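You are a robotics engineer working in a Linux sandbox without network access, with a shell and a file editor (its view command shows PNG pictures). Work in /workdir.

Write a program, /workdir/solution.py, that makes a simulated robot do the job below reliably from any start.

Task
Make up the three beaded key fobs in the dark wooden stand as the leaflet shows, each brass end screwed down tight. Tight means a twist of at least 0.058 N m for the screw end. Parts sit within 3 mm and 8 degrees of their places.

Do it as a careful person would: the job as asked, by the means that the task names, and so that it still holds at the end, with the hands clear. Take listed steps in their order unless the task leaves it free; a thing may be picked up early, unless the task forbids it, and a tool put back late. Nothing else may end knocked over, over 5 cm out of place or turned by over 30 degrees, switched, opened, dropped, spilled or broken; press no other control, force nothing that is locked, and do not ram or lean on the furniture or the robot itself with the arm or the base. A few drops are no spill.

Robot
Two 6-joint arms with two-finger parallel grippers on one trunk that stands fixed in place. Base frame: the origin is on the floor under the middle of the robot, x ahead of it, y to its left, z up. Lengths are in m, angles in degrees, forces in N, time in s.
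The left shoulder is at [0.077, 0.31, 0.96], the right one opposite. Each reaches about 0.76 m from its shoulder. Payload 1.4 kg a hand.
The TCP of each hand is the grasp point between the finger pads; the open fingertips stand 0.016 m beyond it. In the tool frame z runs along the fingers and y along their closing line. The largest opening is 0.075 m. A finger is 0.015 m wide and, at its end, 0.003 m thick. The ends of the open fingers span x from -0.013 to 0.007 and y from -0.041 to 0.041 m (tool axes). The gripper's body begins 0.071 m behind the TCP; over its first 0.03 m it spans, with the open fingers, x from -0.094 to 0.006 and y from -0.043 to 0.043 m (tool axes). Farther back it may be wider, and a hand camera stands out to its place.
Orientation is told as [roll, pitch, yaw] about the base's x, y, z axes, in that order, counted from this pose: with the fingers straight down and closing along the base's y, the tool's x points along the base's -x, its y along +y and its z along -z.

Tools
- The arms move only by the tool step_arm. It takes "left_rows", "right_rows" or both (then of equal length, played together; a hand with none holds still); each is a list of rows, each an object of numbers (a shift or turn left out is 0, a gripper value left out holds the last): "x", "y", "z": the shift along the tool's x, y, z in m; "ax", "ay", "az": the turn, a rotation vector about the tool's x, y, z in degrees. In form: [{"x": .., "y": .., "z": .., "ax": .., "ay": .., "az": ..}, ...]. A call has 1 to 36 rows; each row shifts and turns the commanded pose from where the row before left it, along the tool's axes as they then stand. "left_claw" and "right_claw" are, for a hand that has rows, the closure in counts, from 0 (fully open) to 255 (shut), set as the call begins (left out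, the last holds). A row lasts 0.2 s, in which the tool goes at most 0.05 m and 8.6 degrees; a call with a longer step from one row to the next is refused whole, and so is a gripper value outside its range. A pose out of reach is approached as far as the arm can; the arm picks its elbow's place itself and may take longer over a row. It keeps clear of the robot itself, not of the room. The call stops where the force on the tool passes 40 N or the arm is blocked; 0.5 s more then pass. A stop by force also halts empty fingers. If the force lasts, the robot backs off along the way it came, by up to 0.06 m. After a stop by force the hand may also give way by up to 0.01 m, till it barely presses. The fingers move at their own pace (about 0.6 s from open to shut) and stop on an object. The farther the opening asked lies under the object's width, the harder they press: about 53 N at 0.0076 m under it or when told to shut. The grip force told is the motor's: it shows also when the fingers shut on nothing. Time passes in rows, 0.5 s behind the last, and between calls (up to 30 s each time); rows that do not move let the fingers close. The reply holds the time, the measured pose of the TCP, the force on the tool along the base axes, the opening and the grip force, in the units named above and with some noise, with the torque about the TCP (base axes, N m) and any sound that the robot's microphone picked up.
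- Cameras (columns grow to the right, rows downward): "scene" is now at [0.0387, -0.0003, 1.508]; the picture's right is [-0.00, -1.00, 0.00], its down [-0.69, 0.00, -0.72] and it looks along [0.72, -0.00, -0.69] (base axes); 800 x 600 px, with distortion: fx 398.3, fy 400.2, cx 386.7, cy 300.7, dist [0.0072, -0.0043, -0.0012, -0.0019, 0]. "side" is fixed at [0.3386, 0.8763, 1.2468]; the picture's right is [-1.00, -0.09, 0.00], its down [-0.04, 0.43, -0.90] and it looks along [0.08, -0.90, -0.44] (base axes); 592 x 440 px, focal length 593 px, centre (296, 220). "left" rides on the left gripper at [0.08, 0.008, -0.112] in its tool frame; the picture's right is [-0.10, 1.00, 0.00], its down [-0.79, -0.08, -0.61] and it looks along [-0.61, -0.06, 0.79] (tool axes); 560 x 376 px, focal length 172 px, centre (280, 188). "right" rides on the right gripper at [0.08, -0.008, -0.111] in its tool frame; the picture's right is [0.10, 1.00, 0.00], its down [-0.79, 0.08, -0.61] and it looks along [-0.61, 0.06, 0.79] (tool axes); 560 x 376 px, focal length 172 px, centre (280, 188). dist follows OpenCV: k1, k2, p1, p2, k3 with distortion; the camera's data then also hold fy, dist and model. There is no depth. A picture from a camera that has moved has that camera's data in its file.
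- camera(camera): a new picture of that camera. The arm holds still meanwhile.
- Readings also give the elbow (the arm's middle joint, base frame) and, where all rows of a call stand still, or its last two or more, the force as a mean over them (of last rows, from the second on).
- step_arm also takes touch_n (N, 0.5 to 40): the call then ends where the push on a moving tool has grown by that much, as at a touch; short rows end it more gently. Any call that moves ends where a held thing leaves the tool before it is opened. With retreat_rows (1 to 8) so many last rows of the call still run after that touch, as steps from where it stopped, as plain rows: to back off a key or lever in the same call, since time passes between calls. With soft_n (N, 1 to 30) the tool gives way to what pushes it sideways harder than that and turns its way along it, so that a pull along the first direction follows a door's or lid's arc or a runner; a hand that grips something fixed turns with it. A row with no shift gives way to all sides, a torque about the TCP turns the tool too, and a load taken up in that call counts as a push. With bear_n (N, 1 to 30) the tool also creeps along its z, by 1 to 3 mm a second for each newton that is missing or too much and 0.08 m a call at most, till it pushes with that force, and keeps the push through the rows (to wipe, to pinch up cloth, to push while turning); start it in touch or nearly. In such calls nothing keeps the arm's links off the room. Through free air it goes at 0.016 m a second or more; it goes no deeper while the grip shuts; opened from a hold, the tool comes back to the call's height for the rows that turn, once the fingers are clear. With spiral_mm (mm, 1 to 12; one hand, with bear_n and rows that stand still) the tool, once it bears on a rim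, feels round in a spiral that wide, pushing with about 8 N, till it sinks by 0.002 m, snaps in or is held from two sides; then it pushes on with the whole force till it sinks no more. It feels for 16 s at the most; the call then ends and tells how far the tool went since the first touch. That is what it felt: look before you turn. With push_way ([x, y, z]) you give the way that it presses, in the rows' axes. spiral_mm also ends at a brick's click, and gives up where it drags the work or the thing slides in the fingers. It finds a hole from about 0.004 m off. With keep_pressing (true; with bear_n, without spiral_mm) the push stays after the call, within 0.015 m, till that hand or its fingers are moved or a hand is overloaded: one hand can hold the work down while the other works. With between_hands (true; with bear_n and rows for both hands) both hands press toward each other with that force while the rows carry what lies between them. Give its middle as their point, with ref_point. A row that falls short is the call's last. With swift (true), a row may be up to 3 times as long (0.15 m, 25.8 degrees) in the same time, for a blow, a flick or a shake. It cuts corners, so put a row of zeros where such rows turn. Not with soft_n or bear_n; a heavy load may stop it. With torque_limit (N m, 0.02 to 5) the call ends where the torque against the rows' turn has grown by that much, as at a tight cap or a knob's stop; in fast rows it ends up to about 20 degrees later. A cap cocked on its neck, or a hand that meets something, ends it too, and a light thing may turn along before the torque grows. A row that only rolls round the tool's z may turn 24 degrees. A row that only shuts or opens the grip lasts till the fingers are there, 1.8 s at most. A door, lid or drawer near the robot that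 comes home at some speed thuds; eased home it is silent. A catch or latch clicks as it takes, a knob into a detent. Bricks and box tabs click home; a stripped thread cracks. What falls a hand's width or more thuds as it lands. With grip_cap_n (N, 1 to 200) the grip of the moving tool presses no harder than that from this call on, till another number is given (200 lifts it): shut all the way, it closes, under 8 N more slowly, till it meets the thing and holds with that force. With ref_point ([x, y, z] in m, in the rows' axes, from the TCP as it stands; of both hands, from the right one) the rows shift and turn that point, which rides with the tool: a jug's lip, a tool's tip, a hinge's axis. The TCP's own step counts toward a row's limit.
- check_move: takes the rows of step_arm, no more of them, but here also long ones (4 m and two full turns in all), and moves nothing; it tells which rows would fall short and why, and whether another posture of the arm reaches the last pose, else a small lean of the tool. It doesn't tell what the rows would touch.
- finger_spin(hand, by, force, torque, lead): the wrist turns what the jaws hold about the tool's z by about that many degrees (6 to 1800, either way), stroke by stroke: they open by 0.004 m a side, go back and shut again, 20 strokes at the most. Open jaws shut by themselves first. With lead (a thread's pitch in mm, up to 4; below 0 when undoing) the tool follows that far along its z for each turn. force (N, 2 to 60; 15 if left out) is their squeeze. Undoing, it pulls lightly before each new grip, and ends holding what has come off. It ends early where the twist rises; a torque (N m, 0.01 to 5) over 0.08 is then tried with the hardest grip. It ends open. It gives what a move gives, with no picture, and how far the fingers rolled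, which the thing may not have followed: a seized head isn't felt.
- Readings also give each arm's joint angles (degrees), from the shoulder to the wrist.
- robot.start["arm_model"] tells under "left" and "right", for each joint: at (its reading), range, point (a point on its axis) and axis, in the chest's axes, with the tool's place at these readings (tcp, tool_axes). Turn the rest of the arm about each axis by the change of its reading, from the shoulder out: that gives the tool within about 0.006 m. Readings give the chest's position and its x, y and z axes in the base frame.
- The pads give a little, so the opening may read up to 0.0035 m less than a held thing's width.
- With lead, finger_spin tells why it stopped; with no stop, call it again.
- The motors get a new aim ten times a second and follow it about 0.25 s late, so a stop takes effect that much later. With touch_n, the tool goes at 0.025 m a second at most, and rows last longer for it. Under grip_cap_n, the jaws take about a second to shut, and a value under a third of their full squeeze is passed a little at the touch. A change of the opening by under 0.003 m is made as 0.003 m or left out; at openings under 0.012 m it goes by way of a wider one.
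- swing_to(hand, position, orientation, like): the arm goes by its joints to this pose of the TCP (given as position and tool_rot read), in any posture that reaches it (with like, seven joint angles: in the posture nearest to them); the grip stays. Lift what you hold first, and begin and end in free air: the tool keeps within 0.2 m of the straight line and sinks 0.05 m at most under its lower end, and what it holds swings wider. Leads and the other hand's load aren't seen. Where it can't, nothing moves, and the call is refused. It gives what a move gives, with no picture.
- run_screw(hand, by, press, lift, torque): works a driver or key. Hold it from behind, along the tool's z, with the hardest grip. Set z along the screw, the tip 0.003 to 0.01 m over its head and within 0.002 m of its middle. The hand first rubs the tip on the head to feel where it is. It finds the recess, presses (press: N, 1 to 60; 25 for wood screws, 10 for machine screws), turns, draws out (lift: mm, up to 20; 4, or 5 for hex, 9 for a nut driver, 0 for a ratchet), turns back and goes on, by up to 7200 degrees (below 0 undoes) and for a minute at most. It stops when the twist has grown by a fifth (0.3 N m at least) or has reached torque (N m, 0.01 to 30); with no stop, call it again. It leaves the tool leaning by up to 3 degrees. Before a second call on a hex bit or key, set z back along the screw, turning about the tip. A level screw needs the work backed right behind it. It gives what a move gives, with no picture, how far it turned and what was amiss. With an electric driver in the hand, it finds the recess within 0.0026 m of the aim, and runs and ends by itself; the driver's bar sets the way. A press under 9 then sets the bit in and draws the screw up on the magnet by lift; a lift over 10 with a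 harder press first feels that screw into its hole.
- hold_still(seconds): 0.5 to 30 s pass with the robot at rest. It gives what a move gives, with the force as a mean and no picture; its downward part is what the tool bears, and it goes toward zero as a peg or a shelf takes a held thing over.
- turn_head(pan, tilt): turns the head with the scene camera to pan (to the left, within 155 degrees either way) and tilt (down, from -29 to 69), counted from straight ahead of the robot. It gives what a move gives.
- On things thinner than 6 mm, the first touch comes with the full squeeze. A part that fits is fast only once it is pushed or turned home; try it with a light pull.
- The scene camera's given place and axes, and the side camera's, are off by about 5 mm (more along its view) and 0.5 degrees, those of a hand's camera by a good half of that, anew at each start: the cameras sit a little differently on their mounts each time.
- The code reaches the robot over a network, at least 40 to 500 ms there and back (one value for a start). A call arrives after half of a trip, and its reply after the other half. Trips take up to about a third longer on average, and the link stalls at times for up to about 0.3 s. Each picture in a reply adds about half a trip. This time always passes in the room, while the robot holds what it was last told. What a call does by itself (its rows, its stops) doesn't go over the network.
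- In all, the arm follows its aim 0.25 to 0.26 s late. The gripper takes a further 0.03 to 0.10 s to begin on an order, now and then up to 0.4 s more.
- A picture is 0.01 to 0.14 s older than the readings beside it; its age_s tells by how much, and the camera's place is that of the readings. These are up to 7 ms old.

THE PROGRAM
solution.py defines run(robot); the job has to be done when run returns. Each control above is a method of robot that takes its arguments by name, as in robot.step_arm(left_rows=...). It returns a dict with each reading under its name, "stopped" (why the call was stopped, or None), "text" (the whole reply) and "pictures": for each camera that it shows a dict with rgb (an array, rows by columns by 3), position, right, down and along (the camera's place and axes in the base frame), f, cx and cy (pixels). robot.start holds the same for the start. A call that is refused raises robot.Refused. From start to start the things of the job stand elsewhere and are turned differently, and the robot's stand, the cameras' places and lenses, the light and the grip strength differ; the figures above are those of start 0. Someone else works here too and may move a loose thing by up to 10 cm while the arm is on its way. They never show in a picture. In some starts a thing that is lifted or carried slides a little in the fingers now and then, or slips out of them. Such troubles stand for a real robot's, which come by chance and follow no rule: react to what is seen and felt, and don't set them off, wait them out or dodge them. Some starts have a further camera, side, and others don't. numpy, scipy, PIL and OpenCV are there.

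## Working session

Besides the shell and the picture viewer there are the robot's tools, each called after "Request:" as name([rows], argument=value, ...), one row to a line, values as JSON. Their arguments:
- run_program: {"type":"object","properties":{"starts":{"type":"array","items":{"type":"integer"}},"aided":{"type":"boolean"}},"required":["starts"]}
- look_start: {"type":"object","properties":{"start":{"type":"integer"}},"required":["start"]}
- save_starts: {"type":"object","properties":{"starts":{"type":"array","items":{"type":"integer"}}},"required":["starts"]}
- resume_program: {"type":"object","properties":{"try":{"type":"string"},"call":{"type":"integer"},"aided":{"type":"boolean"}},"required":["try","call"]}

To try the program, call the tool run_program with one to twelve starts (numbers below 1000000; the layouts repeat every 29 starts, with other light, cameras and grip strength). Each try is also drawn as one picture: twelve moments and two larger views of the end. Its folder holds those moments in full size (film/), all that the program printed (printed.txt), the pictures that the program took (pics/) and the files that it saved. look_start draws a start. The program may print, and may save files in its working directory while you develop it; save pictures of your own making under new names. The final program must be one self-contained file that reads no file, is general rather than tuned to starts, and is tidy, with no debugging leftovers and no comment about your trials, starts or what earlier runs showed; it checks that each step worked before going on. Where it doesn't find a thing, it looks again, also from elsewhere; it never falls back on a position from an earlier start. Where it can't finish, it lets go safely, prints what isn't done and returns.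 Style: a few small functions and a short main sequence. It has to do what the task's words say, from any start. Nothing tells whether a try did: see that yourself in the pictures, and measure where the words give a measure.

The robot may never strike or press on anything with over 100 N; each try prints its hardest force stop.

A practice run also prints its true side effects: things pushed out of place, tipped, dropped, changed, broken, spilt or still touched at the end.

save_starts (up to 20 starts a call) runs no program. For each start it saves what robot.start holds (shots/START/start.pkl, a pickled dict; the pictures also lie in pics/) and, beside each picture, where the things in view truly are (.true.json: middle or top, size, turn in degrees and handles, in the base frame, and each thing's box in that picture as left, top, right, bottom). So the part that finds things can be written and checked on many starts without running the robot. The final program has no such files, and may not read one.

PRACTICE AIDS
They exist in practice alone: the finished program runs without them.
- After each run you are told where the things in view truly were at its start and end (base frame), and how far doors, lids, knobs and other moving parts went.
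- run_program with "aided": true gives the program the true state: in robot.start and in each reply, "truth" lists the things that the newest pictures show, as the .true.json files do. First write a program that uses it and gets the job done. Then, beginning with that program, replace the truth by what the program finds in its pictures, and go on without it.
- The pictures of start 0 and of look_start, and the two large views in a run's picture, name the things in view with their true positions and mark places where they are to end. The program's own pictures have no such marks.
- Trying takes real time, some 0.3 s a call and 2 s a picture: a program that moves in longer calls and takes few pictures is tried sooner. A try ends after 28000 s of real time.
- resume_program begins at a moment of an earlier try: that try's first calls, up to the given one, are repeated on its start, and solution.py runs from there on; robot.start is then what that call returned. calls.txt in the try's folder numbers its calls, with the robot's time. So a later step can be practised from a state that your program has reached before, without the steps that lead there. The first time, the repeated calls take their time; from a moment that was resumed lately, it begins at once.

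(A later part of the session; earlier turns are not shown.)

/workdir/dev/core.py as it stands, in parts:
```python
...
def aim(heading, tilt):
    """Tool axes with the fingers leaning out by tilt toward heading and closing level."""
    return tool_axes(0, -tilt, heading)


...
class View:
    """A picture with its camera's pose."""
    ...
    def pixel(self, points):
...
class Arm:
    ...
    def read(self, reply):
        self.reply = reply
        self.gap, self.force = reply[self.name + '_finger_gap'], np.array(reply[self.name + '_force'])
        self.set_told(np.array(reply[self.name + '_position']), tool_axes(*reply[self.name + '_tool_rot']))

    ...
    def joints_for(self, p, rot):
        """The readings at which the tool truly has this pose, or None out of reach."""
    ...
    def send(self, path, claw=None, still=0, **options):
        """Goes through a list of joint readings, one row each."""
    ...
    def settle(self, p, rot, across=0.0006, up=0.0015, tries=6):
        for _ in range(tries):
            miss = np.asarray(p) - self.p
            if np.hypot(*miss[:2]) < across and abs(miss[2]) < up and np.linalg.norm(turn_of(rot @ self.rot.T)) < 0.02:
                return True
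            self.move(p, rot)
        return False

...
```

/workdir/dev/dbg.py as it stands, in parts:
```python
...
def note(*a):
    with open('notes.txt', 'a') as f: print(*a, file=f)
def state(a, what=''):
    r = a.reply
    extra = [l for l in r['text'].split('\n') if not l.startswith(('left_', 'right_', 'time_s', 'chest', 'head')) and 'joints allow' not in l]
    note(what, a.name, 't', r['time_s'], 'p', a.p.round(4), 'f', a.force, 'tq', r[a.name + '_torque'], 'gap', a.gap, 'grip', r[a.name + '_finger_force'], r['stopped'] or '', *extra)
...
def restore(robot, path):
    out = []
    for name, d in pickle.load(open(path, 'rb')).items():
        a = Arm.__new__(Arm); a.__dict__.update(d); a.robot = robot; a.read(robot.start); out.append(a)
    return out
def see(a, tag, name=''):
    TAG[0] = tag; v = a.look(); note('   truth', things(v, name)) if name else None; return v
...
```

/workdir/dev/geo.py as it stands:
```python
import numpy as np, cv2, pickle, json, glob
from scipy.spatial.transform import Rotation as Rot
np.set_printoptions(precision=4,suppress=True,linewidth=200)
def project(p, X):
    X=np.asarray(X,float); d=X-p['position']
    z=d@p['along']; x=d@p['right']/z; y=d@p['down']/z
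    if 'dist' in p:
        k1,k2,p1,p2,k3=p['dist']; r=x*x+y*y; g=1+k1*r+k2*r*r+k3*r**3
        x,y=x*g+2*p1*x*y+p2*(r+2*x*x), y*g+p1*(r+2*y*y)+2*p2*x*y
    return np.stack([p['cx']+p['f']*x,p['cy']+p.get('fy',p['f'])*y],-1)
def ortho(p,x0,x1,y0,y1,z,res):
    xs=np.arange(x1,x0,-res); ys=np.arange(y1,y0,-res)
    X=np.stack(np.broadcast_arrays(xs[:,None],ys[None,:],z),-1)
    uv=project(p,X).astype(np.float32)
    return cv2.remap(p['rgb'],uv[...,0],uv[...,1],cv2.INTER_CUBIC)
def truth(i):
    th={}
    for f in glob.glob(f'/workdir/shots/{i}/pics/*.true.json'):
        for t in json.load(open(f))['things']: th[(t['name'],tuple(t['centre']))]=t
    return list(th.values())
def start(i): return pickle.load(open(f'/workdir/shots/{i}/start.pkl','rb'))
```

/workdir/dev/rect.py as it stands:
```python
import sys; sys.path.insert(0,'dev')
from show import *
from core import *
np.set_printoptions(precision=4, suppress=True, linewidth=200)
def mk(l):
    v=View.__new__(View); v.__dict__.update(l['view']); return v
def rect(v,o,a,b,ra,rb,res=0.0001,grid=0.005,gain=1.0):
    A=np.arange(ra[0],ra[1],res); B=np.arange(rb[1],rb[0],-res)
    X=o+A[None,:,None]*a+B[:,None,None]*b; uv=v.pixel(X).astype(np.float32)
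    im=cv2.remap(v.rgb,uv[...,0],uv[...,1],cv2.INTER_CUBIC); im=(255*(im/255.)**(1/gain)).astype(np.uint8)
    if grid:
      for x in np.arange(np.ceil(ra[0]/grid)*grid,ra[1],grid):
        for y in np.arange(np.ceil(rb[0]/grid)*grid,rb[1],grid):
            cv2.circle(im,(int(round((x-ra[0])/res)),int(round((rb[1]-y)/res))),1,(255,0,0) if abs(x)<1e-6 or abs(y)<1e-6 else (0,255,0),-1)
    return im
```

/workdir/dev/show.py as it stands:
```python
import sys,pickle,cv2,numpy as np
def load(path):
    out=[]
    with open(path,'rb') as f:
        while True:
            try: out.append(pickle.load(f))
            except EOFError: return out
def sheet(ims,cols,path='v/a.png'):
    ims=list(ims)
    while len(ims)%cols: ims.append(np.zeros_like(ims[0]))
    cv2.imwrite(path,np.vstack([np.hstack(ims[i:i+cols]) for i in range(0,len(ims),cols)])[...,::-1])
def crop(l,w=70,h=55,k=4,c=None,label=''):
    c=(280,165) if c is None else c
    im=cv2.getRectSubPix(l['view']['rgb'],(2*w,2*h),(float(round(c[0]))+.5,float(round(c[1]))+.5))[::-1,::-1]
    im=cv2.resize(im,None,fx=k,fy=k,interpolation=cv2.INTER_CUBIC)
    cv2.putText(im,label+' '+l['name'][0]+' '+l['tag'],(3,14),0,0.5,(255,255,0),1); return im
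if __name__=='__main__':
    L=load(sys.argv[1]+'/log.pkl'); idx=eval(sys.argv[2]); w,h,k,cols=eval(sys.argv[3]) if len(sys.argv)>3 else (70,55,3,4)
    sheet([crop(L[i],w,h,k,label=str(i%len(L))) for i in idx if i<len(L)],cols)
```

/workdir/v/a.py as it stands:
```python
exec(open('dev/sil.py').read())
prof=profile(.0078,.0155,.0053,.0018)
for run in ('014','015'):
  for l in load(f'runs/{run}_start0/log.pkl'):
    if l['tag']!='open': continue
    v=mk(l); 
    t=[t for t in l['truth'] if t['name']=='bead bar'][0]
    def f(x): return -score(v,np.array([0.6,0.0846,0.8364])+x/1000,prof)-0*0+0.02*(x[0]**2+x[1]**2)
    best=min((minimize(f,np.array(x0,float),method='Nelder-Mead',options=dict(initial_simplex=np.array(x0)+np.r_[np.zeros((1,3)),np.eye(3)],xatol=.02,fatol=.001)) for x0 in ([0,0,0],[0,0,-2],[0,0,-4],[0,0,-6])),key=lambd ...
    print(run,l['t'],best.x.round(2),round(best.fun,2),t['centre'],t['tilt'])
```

View /workdir/v/a.png

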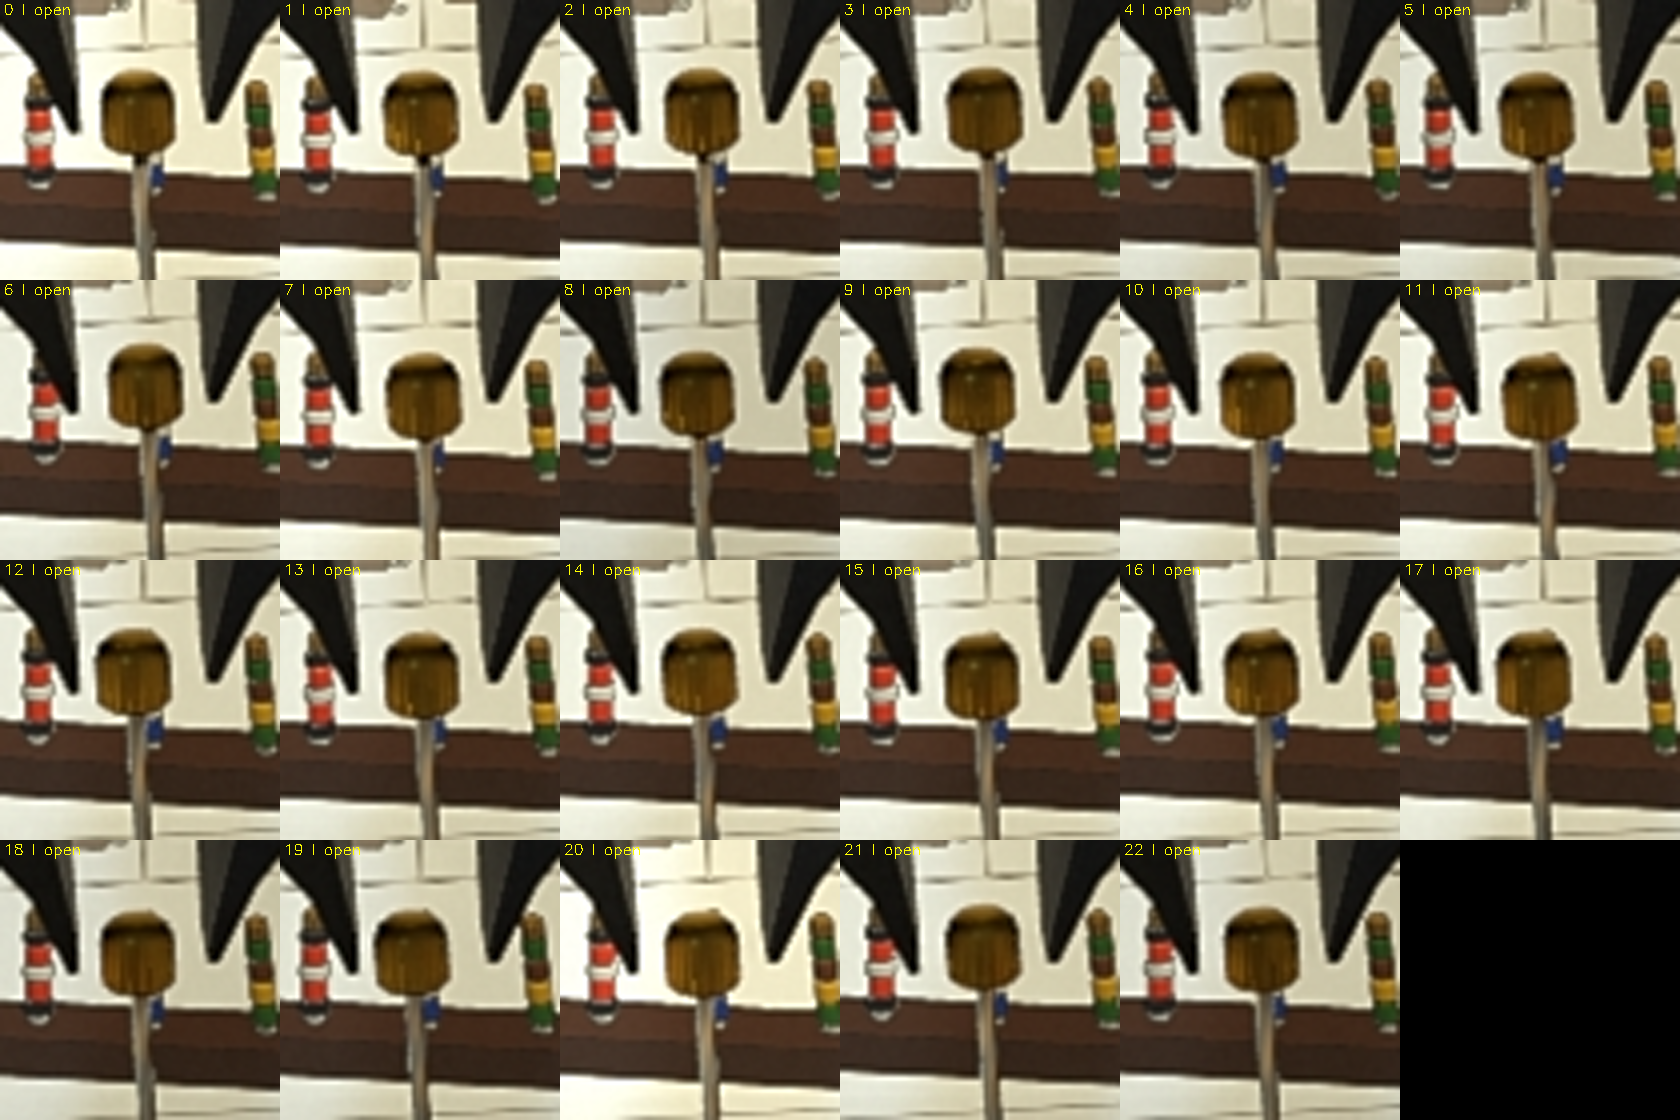

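```bash
cd /workdir; tail -3 runs/015_start0/calls.txt; cat > dev/e10.py <<'EOF'
def arc(a, centre, held, h0, h1, tilt, dz=0.0, per=5):
    n = int(abs(h1 - h0) / per) + 1
    return [a.joints_for(centre + [0, 0, dz * s] - aim(h0 + (h1 - h0) * s, tilt) @ held, aim(h0 + (h1 - h0) * s, tilt)) for s in np.arange(1, n + 1) / n]
def head(a): return np.degrees(np.arctan2(a.rot[1, 2], a.rot[0, 2])).round(1)
def run(robot):
    L, R = restore(robot, '/workdir/runs/014_start0/down.pkl')
    held = L.held; T = 40; H0 = 5
    c = np.array([0.6, 0.0846, 0.8392]); rot = aim(H0, T)
    L.send([], claw=165, still=3)
    for grip, limit, per in [(0, .04, 5), (0, .08, 8), (0, .06, 2), (8, .05, 2), (8, .08, 2), (12, .08, 2), (20, .08, 2), (20, .08, 8), (20, .12, 2), (20, .16, 2), (20, None, 5), (30, .25, 2), (30, None, 5), (60, None, 5), (60, None, 5), (20, .08, 2)]:
        note('--- stroke', grip, limit, per)
        if grip: L.send([], claw=255, still=6, grip_cap_n=grip); state(L, 'shut')
        r = L.send(arc(L, c, held, H0, H0 - 40, T, per=per), still=0, **({'torque_limit': limit} if limit else {})); state(L, 'turned'); note(L.p + L.rot @ held, 'heading', head(L))
        if limit and grip == 8: note(r['text'])
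        note('tq', [robot.hold_still(seconds=0.5)['left_torque'][2] for _ in range(3)])
        L.send([], claw=165, still=2)
        L.send(arc(L, c, held, head(L), H0, T, per=8), still=0)
        L.settle(c - rot @ held, rot, across=0.0012, up=0.0015)
        if grip: see(L, 'open', 'bead bar')
EOF
cat dev/core.py dev/dbg.py dev/e10.py > solution.py
```

```text
471 842.5 s step_arm
472 842.6 s camera
473 845.6 s step_arm
```

Request:
resume_program(try="015_start0", call=473, aided=true)

```text
start 0: the program ran to its end; ended at 1064 s after 137 calls; force stops 0; side effects: none; picture: runs/016_start0/film.png
truly, at the start (base frame, m): bead bar middle [0.472, 0.06, 0.789], turned -85.0 degrees; bead bar middle [0.476, 0.01, 0.789], turned -85.0 degrees; bead bar middle [0.481, -0.04, 0.789], turned -85.0 degrees; black disc bead middle [0.558, 0.319, 0.749], turned 65.0 degrees; orange barrel bead middle [0.449, -0.261, 0.751], turned 111.0 degrees; white disc bead middle [0.514, -0.285, 0.749], turned 111.0 degrees; orange barrel bead middle [0.469, -0.307, 0.751], turned 111.0 degrees; black disc bead middle [0.513, 0.336, 0.749], turned 65.0 degrees; blue barrel bead middle [0.494, -0.246, 0.751], turned 111.0 degrees; white barrel bead middle [0.536, 0.272, 0.751], turned 65.0 degrees; red barrel bead middle [0.494, 0.294, 0.751], turned 65.0 degrees; blue barrel bead middle [0.586, -0.204, 0.751], turned 111.0 degrees; green barrel bead middle [0.445, 0.312, 0.751], turned 65.0 degrees; yellow barrel bead middle [0.601, -0.254, 0.751], turned 111.0 degrees; brown barrel bead middle [0.605, 0.299, 0.751], turned 65.0 degrees; green barrel bead middle [0.537, -0.225, 0.751], turned 111.0 degrees
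truly, at the end (base frame, m): bead bar middle [0.6, 0.085, 0.793], turned -94.0 degrees; bead bar middle [0.475, 0.01, 0.789], turned -84.0 degrees; bead bar middle [0.48, -0.039, 0.789], turned -84.0 degrees; black disc bead middle [0.558, 0.319, 0.749], turned 65.0 degrees; orange barrel bead middle [0.449, -0.261, 0.751], turned 111.0 degrees; white disc bead middle [0.514, -0.285, 0.749], turned 111.0 degrees; orange barrel bead middle [0.469, -0.307, 0.751], turned 111.0 degrees; black disc bead middle [0.513, 0.336, 0.749], turned 65.0 degrees; blue barrel bead middle [0.494, -0.246, 0.751], turned 111.0 degrees; white barrel bead middle [0.536, 0.272, 0.751], turned 65.0 degrees; red barrel bead middle [0.494, 0.294, 0.751], turned 65.0 degrees; blue barrel bead middle [0.586, -0.204, 0.751], turned 111.0 degrees; green barrel bead middle [0.445, 0.312, 0.751], turned 65.0 degrees; yellow barrel bead middle [0.601, -0.254, 0.751], turned 111.0 degrees; brown barrel bead middle [0.605, 0.299, 0.751], turned 65.0 degrees; green barrel bead middle [0.537, -0.225, 0.751], turned 111.0 degrees
```

```bash
cd /workdir; export OMP_NUM_THREADS=1; cat runs/016_start0/notes.txt | grep -v "^look\|truth" | cut -c1-400; sed -i "s/for run in ('014','015')/for run in ('016',)/" v/a.py; python v/a.py
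```

```text
--- stroke 0 0.04 5
turned left t 851.0 p [0.5963 0.0852 0.8471] f [-1.5  0.6 -1.8] tq [0.01, -0.07, -0.02] gap 0.0264 grip 0.0 
[0.5996 0.0829 0.8388] heading -34.6
tq [0.0, 0.01, 0.02]
--- stroke 0 0.08 8
turned left t 859.4 p [0.5962 0.0872 0.8463] f [-3.5  0.1 -1.1] tq [0.01, -0.07, 0.04] gap 0.0264 grip 0.1 
[0.5995 0.0849 0.838 ] heading -34.7
tq [0.02, -0.01, 0.0]
--- stroke 0 0.06 2
turned left t 875.2 p [0.5975 0.0831 0.8466] f [-7.4  1.4 -1. ] tq [0.0, -0.09, 0.06] gap 0.0264 grip 0.1 
[0.6008 0.0809 0.8384] heading -34.6
tq [-0.02, 0.02, 0.05]
--- stroke 8 0.05 2
shut left t 885.2 p [0.595  0.0848 0.8455] f [ 0.6 -0.5 -0.1] tq [0.02, 0.01, -0.02] gap 0.0154 grip 11.1 
turned left t 886.4 p [0.5953 0.0842 0.8452] f [-2.2  0.8  0.3] tq [-0.02, -0.05, -0.02] gap 0.0154 grip 10.7 stopped in row 3 (left hand): the torque grew by the amount asked; the commanded pose is now the measured one stopped in row 3 (left hand): the torque grew by the amount asked; the commanded pose is now the measured one
[0.5992 0.0844 0.8369] heading 3.1
time_s: 886.4
left_position: [0.5966, 0.0829, 0.8468]
left_tool_rot: [-2.0, -39.6, 5.8]
left_force: [-2.2, 0.8, 0.3]
left_torque: [-0.02, -0.05, -0.02]
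left_finger_gap: 0.0154
left_finger_force: 10.7
left_joint angles: [25.2, 51.1, 0.0, 67.1, 25.6, 107.4, 24.6]
left_elbow: [0.2643, 0.204, 1.1258]
right_position: [0.5261, -0.061, 0.8929]
right_tool_rot: [-3.1, -44.1, 61.2]
right_force: [0.0, 0.3, 0.0]
right_torque: [0.01, 0.0, 0.0]
right_finger_gap: 0.075
right_finger_force: 0.0
right_joint angles: [22.1, 33.4, 0.0, 88.7, 19.2, 66.7, -29.5]
right_elbow: [0.2131, -0.2379, 1.1801]
left joints allow a turn about the tool's z of: [100.0, -90.0]
chest position: [-0.0001, -0.0001, 0.9599]
chest axes: [[1.0, 0.0, 0.0], [0.0, 1.0, 0.0], [0.0, 0.0, 1.0]]
head pan, tilt: [-0.2, 44.0]
stopped in row 3 (left hand): the torque grew by the amount asked; the commanded pose is now the measured one
tq [0.02, 0.02, 0.0]
--- stroke 8 0.08 2
shut left t 896.2 p [0.5966 0.0829 0.8501] f [ 1.3  0.7 -0.4] tq [-0.03, 0.0, -0.01] gap 0.0154 grip 10.4 
turned left t 904.3 p [0.598  0.0846 0.8494] f [-2.3  0.  -0.7] tq [0.01, -0.05, 0.07] gap 0.0154 grip 9.8 
[0.6013 0.0823 0.8411] heading -34.2
time_s: 904.3
left_position: [0.5988, 0.0837, 0.852]
left_tool_rot: [-1.5, -40.7, -32.2]
left_force: [-2.3, 0.0, -0.7]
left_torque: [0.01, -0.05, 0.07]
left_finger_gap: 0.0154
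left_finger_force: 9.8
left_joint angles: [19.9, 48.7, 0.0, 71.3, 20.1, 80.5, -9.4]
left_elbow: [0.2651, 0.226, 1.1339]
right_position: [0.5261, -0.061, 0.8929]
right_tool_rot: [-3.1, -44.1, 61.2]
right_force: [-0.2, 0.3, 0.6]
right_torque: [0.0, 0.03, 0.01]
right_finger_gap: 0.075
right_finger_force: 0.0
right_joint angles: [22.1, 33.4, 0.0, 88.7, 19.2, 66.7, -29.5]
right_elbow: [0.2131, -0.2379, 1.1801]
left joints allow a turn about the tool's z of: [110.0, -130.0]
chest position: [-0.0001, -0.0001, 0.9599]
chest axes: [[1.0, 0.0, 0.0], [0.0, 1.0, 0.0], [0.0, 0.0, 1.0]]
head pan, tilt: [-0.2, 44.0]
tq [0.04, 0.04, 0.06]
--- stroke 12 0.08 2
shut left t 914.7 p [0.5958 0.0845 0.8475] f [ 1.6 -0.5 -0.9] tq [0.01, 0.0, -0.04] gap 0.0154 grip 15.3 
turned left t 916.0 p [0.5955 0.0839 0.8474] f [-1.8  0.6 -0.8] tq [-0.03, -0.04, 0.01] gap 0.0154 grip 15.2 stopped in row 3 (left hand): the torque grew by the amount asked; the commanded pose is now the measured one stopped in row 3 (left hand): the torque grew by the amount asked; the commanded pose is now the measured one
[0.5995 0.0841 0.8392] heading 2.9
tq [0.05, 0.06, 0.03]
--- stroke 20 0.08 2
shut left t 925.6 p [0.5958 0.0828 0.8475] f [-7.2  4.   0.3] tq [0.0, -0.1, -0.04] gap 0.0154 grip 15.7 
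turned left t 926.8 p [0.5958 0.0833 0.8478] f [-2.6  0.5 -1.4] tq [-0.02, -0.05, 0.01] gap 0.0154 grip 15.3 stopped in row 2 (left hand): the torque grew by the amount asked; the commanded pose is now the measured one stopped in row 2 (left hand): the torque grew by the amount asked; the commanded pose is now the measured one
[0.5998 0.0836 0.8396] heading 3.6
tq [0.05, 0.02, 0.04]
--- stroke 20 0.08 8
shut left t 936.6 p [0.5956 0.0835 0.8467] f [-8.1  4.1 -0.6] tq [0.05, -0.13, 0.02] gap 0.0154 grip 15.8 
turned left t 937.7 p [0.5957 0.0844 0.8474] f [-0.7  1.  -0.2] tq [-0.02, 0.03, 0.0] gap 0.0154 grip 15.8 stopped in row 2 (left hand): the torque grew by the amount asked; the commanded pose is now the measured one stopped in row 2 (left hand): the torque grew by the amount asked; the commanded pose is now the measured one
[0.5997 0.0845 0.8391] heading 2.4
tq [0.01, 0.0, 0.01]
--- stroke 20 0.12 2
shut left t 948.1 p [0.5956 0.0853 0.8473] f [-7.   3.6  0.1] tq [-0.02, -0.1, 0.02] gap 0.0154 grip 16.2 
turned left t 949.9 p [0.5961 0.0832 0.8475] f [-0.3 -0.7  0.4] tq [-0.01, -0.01, 0.11] gap 0.0154 grip 16.3 stopped in row 4 (left hand): the torque grew by the amount asked; the commanded pose is now the measured one stopped in row 4 (left hand): the torque grew by the amount asked; the commanded pose is now the measured one
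[0.6001 0.0834 0.8392] heading 1.3
tq [0.09, 0.12, 0.09]
--- stroke 20 0.16 2
shut left t 958.4 p [0.597  0.0845 0.8478] f [ 6.6 -3.5  0.6] tq [0.02, 0.06, -0.05] gap 0.0154 grip 15.7 
turned left t 966.9 p [0.5974 0.0865 0.8473] f [-0.6 -0.3  1. ] tq [0.02, -0.02, 0.09] gap 0.0152 grip 17.0 
[0.6006 0.0843 0.839 ] heading -34.2
tq [0.05, 0.08, 0.07]
--- stroke 20 None 5
shut left t 977.7 p [0.5977 0.0851 0.8483] f [ 5.2 -2.5  0.8] tq [0.05, 0.0, 0.04] gap 0.0154 grip 15.9 
turned left t 980.7 p [0.5959 0.0844 0.8478] f [0.1 0.4 0. ] tq [0.01, 0.05, 0.06] gap 0.0152 grip 15.2 
[0.5993 0.0822 0.8396] heading -34.4
tq [0.07, 0.09, 0.09]
--- stroke 30 0.25 2
shut left t 990.9 p [0.597  0.0852 0.847 ] f [ 0.7 -0.8  0.7] tq [-0.03, -0.02, -0.01] gap 0.015 grip 30.7 
turned left t 998.2 p [0.5968 0.0855 0.8468] f [-4.4  1.2  1.6] tq [-0.04, -0.07, 0.11] gap 0.0148 grip 30.2 
[0.6001 0.0833 0.8385] heading -34.0
tq [0.11, 0.12, 0.15]
--- stroke 30 None 5
shut left t 1008.2 p [0.5958 0.0846 0.8459] f [ 0.4 -0.1 -0.2] tq [0.01, -0.03, 0.03] gap 0.015 grip 31.3 
turned left t 1010.8 p [0.5968 0.0861 0.8464] f [ 8.1 -3.  -0.4] tq [-0.04, 0.13, 0.15] gap 0.0148 grip 30.5 
[0.6001 0.0839 0.8381] heading -34.6
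tq [0.08, 0.1, 0.11]
--- stroke 60 None 5
shut left t 1020.7 p [0.5966 0.0836 0.8488] f [ 0.9 -0.4  1.3] tq [0.02, 0.01, -0.02] gap 0.0148 grip 53.1 
turned left t 1023.1 p [0.5974 0.0857 0.849 ] f [ 3.7 -2.   0.2] tq [-0.05, -0.05, 0.23] gap 0.0146 grip 52.9 
[0.6007 0.0834 0.8408] heading -34.1
tq [0.17, 0.17, 0.17]
--- stroke 60 None 5
shut left t 1032.9 p [0.5961 0.084  0.8472] f [-0.3  0.1 -0.2] tq [0.03, 0.03, -0.02] gap 0.0148 grip 52.9 
turned left t 1035.4 p [0.597  0.0871 0.8474] f [-2.4 -0.4  0.9] tq [0.01, 0.0, 0.22] gap 0.0146 grip 53.1 
[0.6004 0.0849 0.8391] heading -33.7
tq [0.17, 0.18, 0.15]
--- stroke 20 0.08 2
shut left t 1045.8 p [0.5963 0.0842 0.8481] f [-6.9  4.6 -0.1] tq [-0.02, -0.09, -0.06] gap 0.0154 grip 15.9 
turned left t 1054.7 p [0.5986 0.0864 0.848 ] f [-1.8  0.1 -0.5] tq [0.02, -0.09, 0.07] gap 0.0152 grip 16.5 
[0.6018 0.0841 0.8397] heading -34.7
tq [0.08, 0.1, 0.06]
016 893.1 [ 1.1  -0.27 -5.13] -14.39 [0.6, 0.085, 0.793] 0
016 911.7 [ 1.37 -0.26 -5.17] -14.33 [0.6, 0.085, 0.793] 0
016 922.6 [ 1.25 -0.26 -5.18] -14.68 [0.6, 0.085, 0.793] 0
016 933.4 [ 1.38 -0.2  -5.29] -13.23 [0.6, 0.085, 0.793] 0
016 945.0 [ 1.39  0.63 -5.21] -14.82 [0.6, 0.085, 0.793] 0
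016 955.4 [ 0.82 -0.16 -5.04] -14.28 [0.6, 0.085, 0.793] 0
016 974.4 [ 1.02 -0.15 -5.08] -14.57 [0.6, 0.085, 0.793] 0
016 987.9 [ 1.32 -0.22 -5.17] -14.74 [0.6, 0.085, 0.793] 0
016 1005.6 [ 1.08 -0.25 -5.07] -13.82 [0.6, 0.085, 0.793] 0
016 1018.3 [ 0.83  0.06 -5.  ] -14.39 [0.6, 0.085, 0.793] 0
016 1030.5 [ 0.97  0.16 -5.13] -14.5 [0.6, 0.085, 0.793] 0
016 1041.8 [ 1.34  0.28 -5.2 ] -13.92 [0.6, 0.085, 0.793] 0
016 1063.4 [ 1.54  0.27 -5.29] -15.07 [0.6, 0.085, 0.793] 0
```

```bash
cd /workdir; export OMP_NUM_THREADS=1; cat > v/a.py <<'EOF'
import sys; sys.path.insert(0,'dev')
from geo import *
ims=[]
for i in range(20):
    s=start(i); p=s['pictures']['scene']
    im=p['rgb'][190:500,130:680].copy(); im=cv2.resize(im,None,fx=0.85,fy=0.85,interpolation=cv2.INTER_AREA); cv2.putText(im,str(i),(3,16),0,0.6,(255,0,0),2); ims.append(im)
cv2.imwrite('v/a.png',np.vstack([np.hstack(ims[i:i+4]) for i in range(0,20,4)])[...,::-1])
print([k for k in start(0)]); print([ (start(i)['head pan, tilt'], list(start(i)['pictures'])) for i in range(20)])
EOF
python v/a.py; cat dev/e5.py; cat runs/012_start0/notes.txt | cut -c1-200 | head -70
```

```text
['stopped', 'text', 'time_s', 'left_position', 'left_tool_rot', 'left_force', 'left_torque', 'left_finger_gap', 'left_finger_force', 'left_joint angles', 'left_elbow', 'right_position', 'right_tool_rot', 'right_force', 'right_torque', 'right_finger_gap', 'right_finger_force', 'right_joint angles', 'right_elbow', 'chest position', 'chest axes', 'head pan, tilt', 'pictures', 'arm_model']
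[([-0.2, 44.0], ['scene', 'right', 'left', 'side']), ([-16.0, 43.2], ['scene', 'right', 'left', 'side']), ([-16.9, 57.8], ['scene', 'right', 'left', 'side']), ([3.9, 56.3], ['scene', 'right', 'left', 'side']), ([-4.2, 56.6], ['scene', 'right', 'left', 'side']), ([2.9, 58.5], ['scene', 'right', 'left', 'side']), ([-4.4, 55.4], ['scene', 'right', 'left', 'side']), ([-20.0, 58.3], ['scene', 'right', 'left', 'side']), ([-6.8, 58.9], ['scene', 'right', 'left', 'side']), ([-25.6, 49.8], ['scene', 'right', 'left', 'side']), ([-11.2, 52.7], ['scene', 'right', 'left', 'side']), ([-4.5, 45.8], ['scene', 'right', 'left', 'side']), ([-12.0, 61.4], ['scene', 'right', 'left', 'side']), ([-8.8, 57.6], ['scene', 'right', 'left', 'side']), ([2.4, 50.3], ['scene', 'right', 'left', 'side']), ([-5.6, 60.4], ['scene', 'right', 'left', 'side']), ([-7.9, 58.4], ['scene', 'right', 'left', 'side']), ([3.0, 56.7], ['scene', 'right', 'left', 'side']), ([-3.1, 51.8], ['scene', 'right', 'left', 'side']), ([-0.1, 68.1], ['scene', 'right', 'left', 'side'])]
def run(robot):
    L, R = Arm(robot, 'left'), Arm(robot, 'right'); R.errors[3] = 0.015
    for a in (L, R): a.origin = np.array([-0.0514, -0.0916]); park(a)
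    calibrate(R); park(R); calibrate(L)
    store('cal', L, R)
    bar = np.array([0.472, 0.06, 0.812]); rot = aim(-20, 35)
    L.swing(bar + [0, 0, 0.07], rot, claw=150); see(L, 'above', 'bar')
    R.swing(np.array([0.45, -0.07, 0.88]), aim(70, 35)); see(R, 'obs')
    L.move(bar, step=0.015); L.settle(bar, rot); state(L, 'at bar'); see(L, 'at bar', 'bar'); see(R, 'obs')
    L.send([], claw=255, still=6, grip_cap_n=30); state(L, 'closed'); see(L, 'closed', 'bar'); see(R, 'obs')
    L.move(L.p + [0, 0, 0.035], step=0.008); state(L, 'lifted'); see(L, 'lifted', 'bar'); see(R, 'obs')
    slot = np.array([0.600, 0.0848, 0.767]); rot = aim(-25, 35)
    L.move(L.p + [0, 0, 0.02]); goal = slot + [0, 0, 0.068 + 0.008]
    L.move(goal + [0, 0, 0.02], rot); R.swing(np.array([0.55, -0.04, 0.85]), aim(60, 40))
    L.move(goal, rot); see(L, 'over', 'bar'); L.settle(goal, rot); state(L, 'over'); see(L, 'over', 'bar'); see(R, 'obs')
    store('over', L, R)
[[ 0.4 -1.3  0.3  1.   0.6  0.1 -0.3  0.3 -0.5 -0.5  0.1  0.9  0.2  0.3 -0.4  0.  -0.1 -0.3]
 [-0.7 -0.  -0.3 -0.1  0.2  0.4 -0.1 -0.3 -0.   0.3 -0.4  0.4  0.8  0.6  0.3  0.1  0.2  0. ]
 [16.2 14.  14.6 16.1 15.1 12.8 11.8 12.4 10.4  6.8  6.6  6.2  4.6  4.8  3.   2.7  1.4 -2.6]
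 [ 0.2 -0.3 -0.5 -0.6 -0.4 -0.3 -0.9 -0.6  0.3  0.3 -0.5  0.2 -0.1  1.3 -0.1 -0.6  0.2  0.5]]
down True left t 103.4 p [0.5987 0.0856 0.8224] f [0.8 0.  0.5] tq [-0.03, 0.02, -0.02] gap 0.0029 grip 27.7 
look left down share 0.80 [ 0.01 -0.06  0.07 -0.29 -0.03 -0.24]
   truth [([0.599, 0.085, 0.801], -90.0, 0), ([0.475, 0.01, 0.789], -84.0, 0), ([0.48, -0.039, 0.789], -84.0, 0)]
look right obs share 0.71 [ 0.03 -0.17 -0.07 -0.45  0.17 -0.25]
 left t 105.1 p [0.599  0.0854 0.8216] f [ 0.1 -0.5 -0.2] tq [0.0, 0.02, -0.02] gap 0.0029 grip 28.4 
look left push share 0.81 [ 0.   -0.07  0.04 -0.07 -0.05 -0.13]
   truth [([0.6, 0.085, 0.801], -90.0, 1), ([0.475, 0.01, 0.789], -84.0, 0), ([0.48, -0.039, 0.789], -84.0, 0)]
 left t 106.5 p [0.5991 0.0853 0.8202] f [ 0.2 -0.3  0.7] tq [-0.01, 0.04, -0.01] gap 0.0029 grip 28.2 
look left push share 0.80 [ 0.02 -0.06  0.04  0.03 -0.09  0.25]
   truth [([0.6, 0.084, 0.8], -90.0, 1), ([0.475, 0.01, 0.789], -84.0, 0), ([0.48, -0.039, 0.789], -84.0, 0)]
 left t 107.9 p [0.5991 0.0853 0.8188] f [-0.5 -0.1  0.8] tq [-0.02, 0.05, 0.02] gap 0.0029 grip 28.5 
look left push share 0.80 [-0.   -0.06  0.03  0.06 -0.1   0.12]
   truth [([0.6, 0.084, 0.798], -90.0, 1), ([0.475, 0.01, 0.789], -84.0, 0), ([0.48, -0.039, 0.789], -84.0, 0)]
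 left t 109.2 p [0.5989 0.0855 0.8142] f [-1.9  0.2  0.6] tq [0.07, 0.04, -0.03] gap 0.0029 grip 28.3 
look left push share 0.80 [ 0.01 -0.05  0.02 -0.02 -0.04 -0.05]
   truth [([0.599, 0.085, 0.793], -90.0, 1), ([0.475, 0.01, 0.789], -84.0, 0), ([0.48, -0.039, 0.789], -84.0, 0)]
 left t 110.6 p [0.5991 0.0854 0.8139] f [-1.   0.9  1.1] tq [0.04, 0.09, 0.03] gap 0.0029 grip 27.9 
look left push share 0.80 [-0.   -0.05  0.02 -0.21 -0.02 -0.05]
   truth [([0.6, 0.084, 0.793], -90.0, 1), ([0.475, 0.01, 0.789], -84.0, 0), ([0.48, -0.039, 0.789], -84.0, 0)]
 left t 112.0 p [0.599  0.0854 0.8137] f [0.  0.1 3. ] tq [0.1, 0.19, 0.03] gap 0.0029 grip 27.8 
look left push share 0.80 [-0.   -0.05  0.02 -0.21 -0.04  0.12]
   truth [([0.6, 0.084, 0.793], -90.0, 1), ([0.475, 0.01, 0.789], -84.0, 0), ([0.48, -0.039, 0.789], -84.0, 0)]
 left t 113.3 p [0.5992 0.0852 0.8137] f [ 1.  -0.4  4.5] tq [0.05, 0.22, 0.04] gap 0.0029 grip 28.5 
look left push share 0.80 [-0.01 -0.06  0.03 -0.11 -0.02  0.35]
   truth [([0.6, 0.084, 0.793], -90.0, 0), ([0.475, 0.01, 0.789], -84.0, 0), ([0.48, -0.039, 0.789], -84.0, 0)]
 left t 114.7 p [0.5995 0.0852 0.8139] f [ 0.8 -0.3  4.3] tq [0.12, 0.21, 0.05] gap 0.0029 grip 28.3 
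look left push share 0.80 [-0.01 -0.07  0.05  0.   -0.06  0.28]
   truth [([0.6, 0.084, 0.793], -90.0, 0), ([0.475, 0.01, 0.789], -84.0, 0), ([0.48, -0.039, 0.789], -84.0, 0)]
 left t 116.1 p [0.5999 0.0851 0.8139] f [ 2.3 -1.1  6.6] tq [0.12, 0.25, 0.04] gap 0.0029 grip 28.4 
look left push share 0.80 [ 0.01 -0.04  0.05 -0.02 -0.07  0.43]
   truth [([0.601, 0.084, 0.793], -90.0, 0), ([0.475, 0.01, 0.789], -84.0, 0), ([0.48, -0.039, 0.789], -84.0, 0)]
 left t 117.5 p [0.6002 0.085  0.8137] f [-0.8  1.   6.2] tq [0.11, 0.22, 0.01] gap 0.0029 grip 28.3 
look left push share 0.80 [ 0.01 -0.09  0.04 -0.28  0.06  0.6 ]
   truth [([0.601, 0.084, 0.793], -90.0, 0), ([0.475, 0.01, 0.789], -84.0, 0), ([0.48, -0.039, 0.789], -84.0, 0)]
look right obs share 0.70 [ 0.01 -0.11 -0.07 -0.4  -0.08 -0.02]
STORED pushed t 119.2
```

View /workdir/v/a.png

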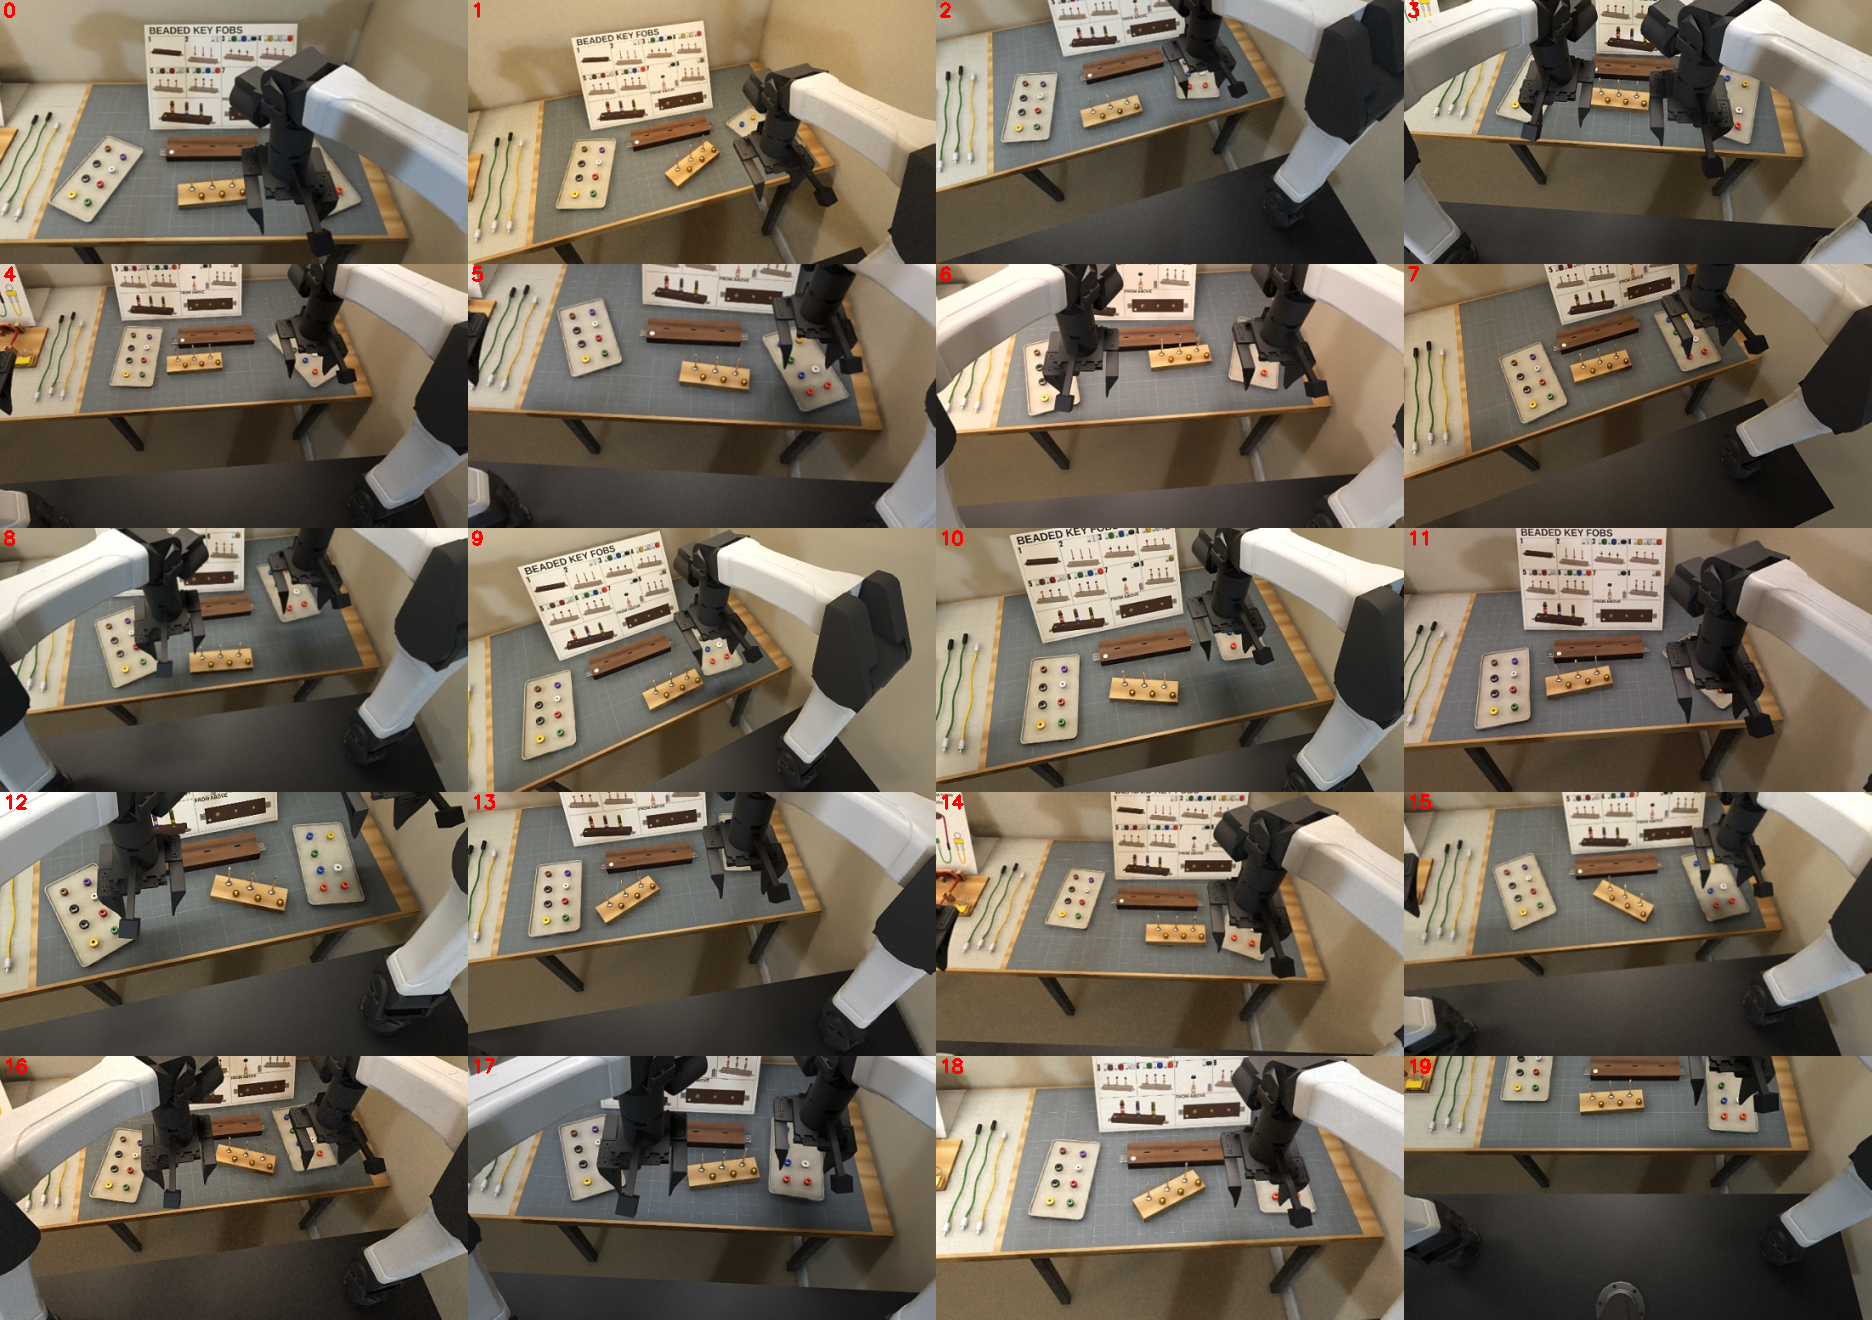

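```bash
cd /workdir; export OMP_NUM_THREADS=1; cat > v/a.py <<'EOF'
exec(open('dev/rect.py').read())
from geo import start, truth
def top_view(view, z, low, high, step):
    x, y = np.meshgrid(np.arange(low[0], high[0], step), np.arange(low[1], high[1], step), indexing='ij')
    points = np.stack([x, y, np.full_like(x, z)], -1)
    return cv2.remap(view.rgb, view.pixel(points).astype(np.float32), None, cv2.INTER_CUBIC).astype(np.float32), points
ims=[]
for i in range(20):
    v=View(start(i)['pictures']['scene'])
    im,P=top_view(v,0.766,(0.25,-0.6),(0.85,0.55),0.0025)
    flat=im.reshape(-1,3); 
    sel=(P[...,0]>0.4)&(P[...,0]<0.6)&(abs(P[...,1]+0.05)<0.35)
    px=im[sel]; px=px[(px.mean(1)>50)]; r=np.log(px[:,0]+4)-np.log(px[:,2]+4); m=px[(r<np.percentile(r,50))&(px.mean(1)<170)]
    tone=np.median(m,0); print(i,tone)
    ims.append(np.clip(im/tone*100,0,255).astype(np.uint8)[::-1,::-1])
sheet(ims,4)
EOF
python v/a.py
```

```text
0 [106. 108. 103.]
1 [134. 126. 106.]
2 [113. 119. 119.]
3 [94. 96. 93.]
4 [110. 107. 100.]
5 [104. 104. 102.]
6 [137. 131. 127.]
7 [98. 93. 82.]
8 [ 99. 101.  97.]
9 [119. 120. 112.]
10 [115. 115. 106.]
11 [103. 100. 100.]
12 [104. 108. 102.]
13 [107. 109. 104.]
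14 [113. 109.  99.]
15 [112. 111. 101.]
16 [100.  94.  83.]
17 [80. 82. 84.]
18 [136. 137. 136.]
19 [100. 103. 100.]
```

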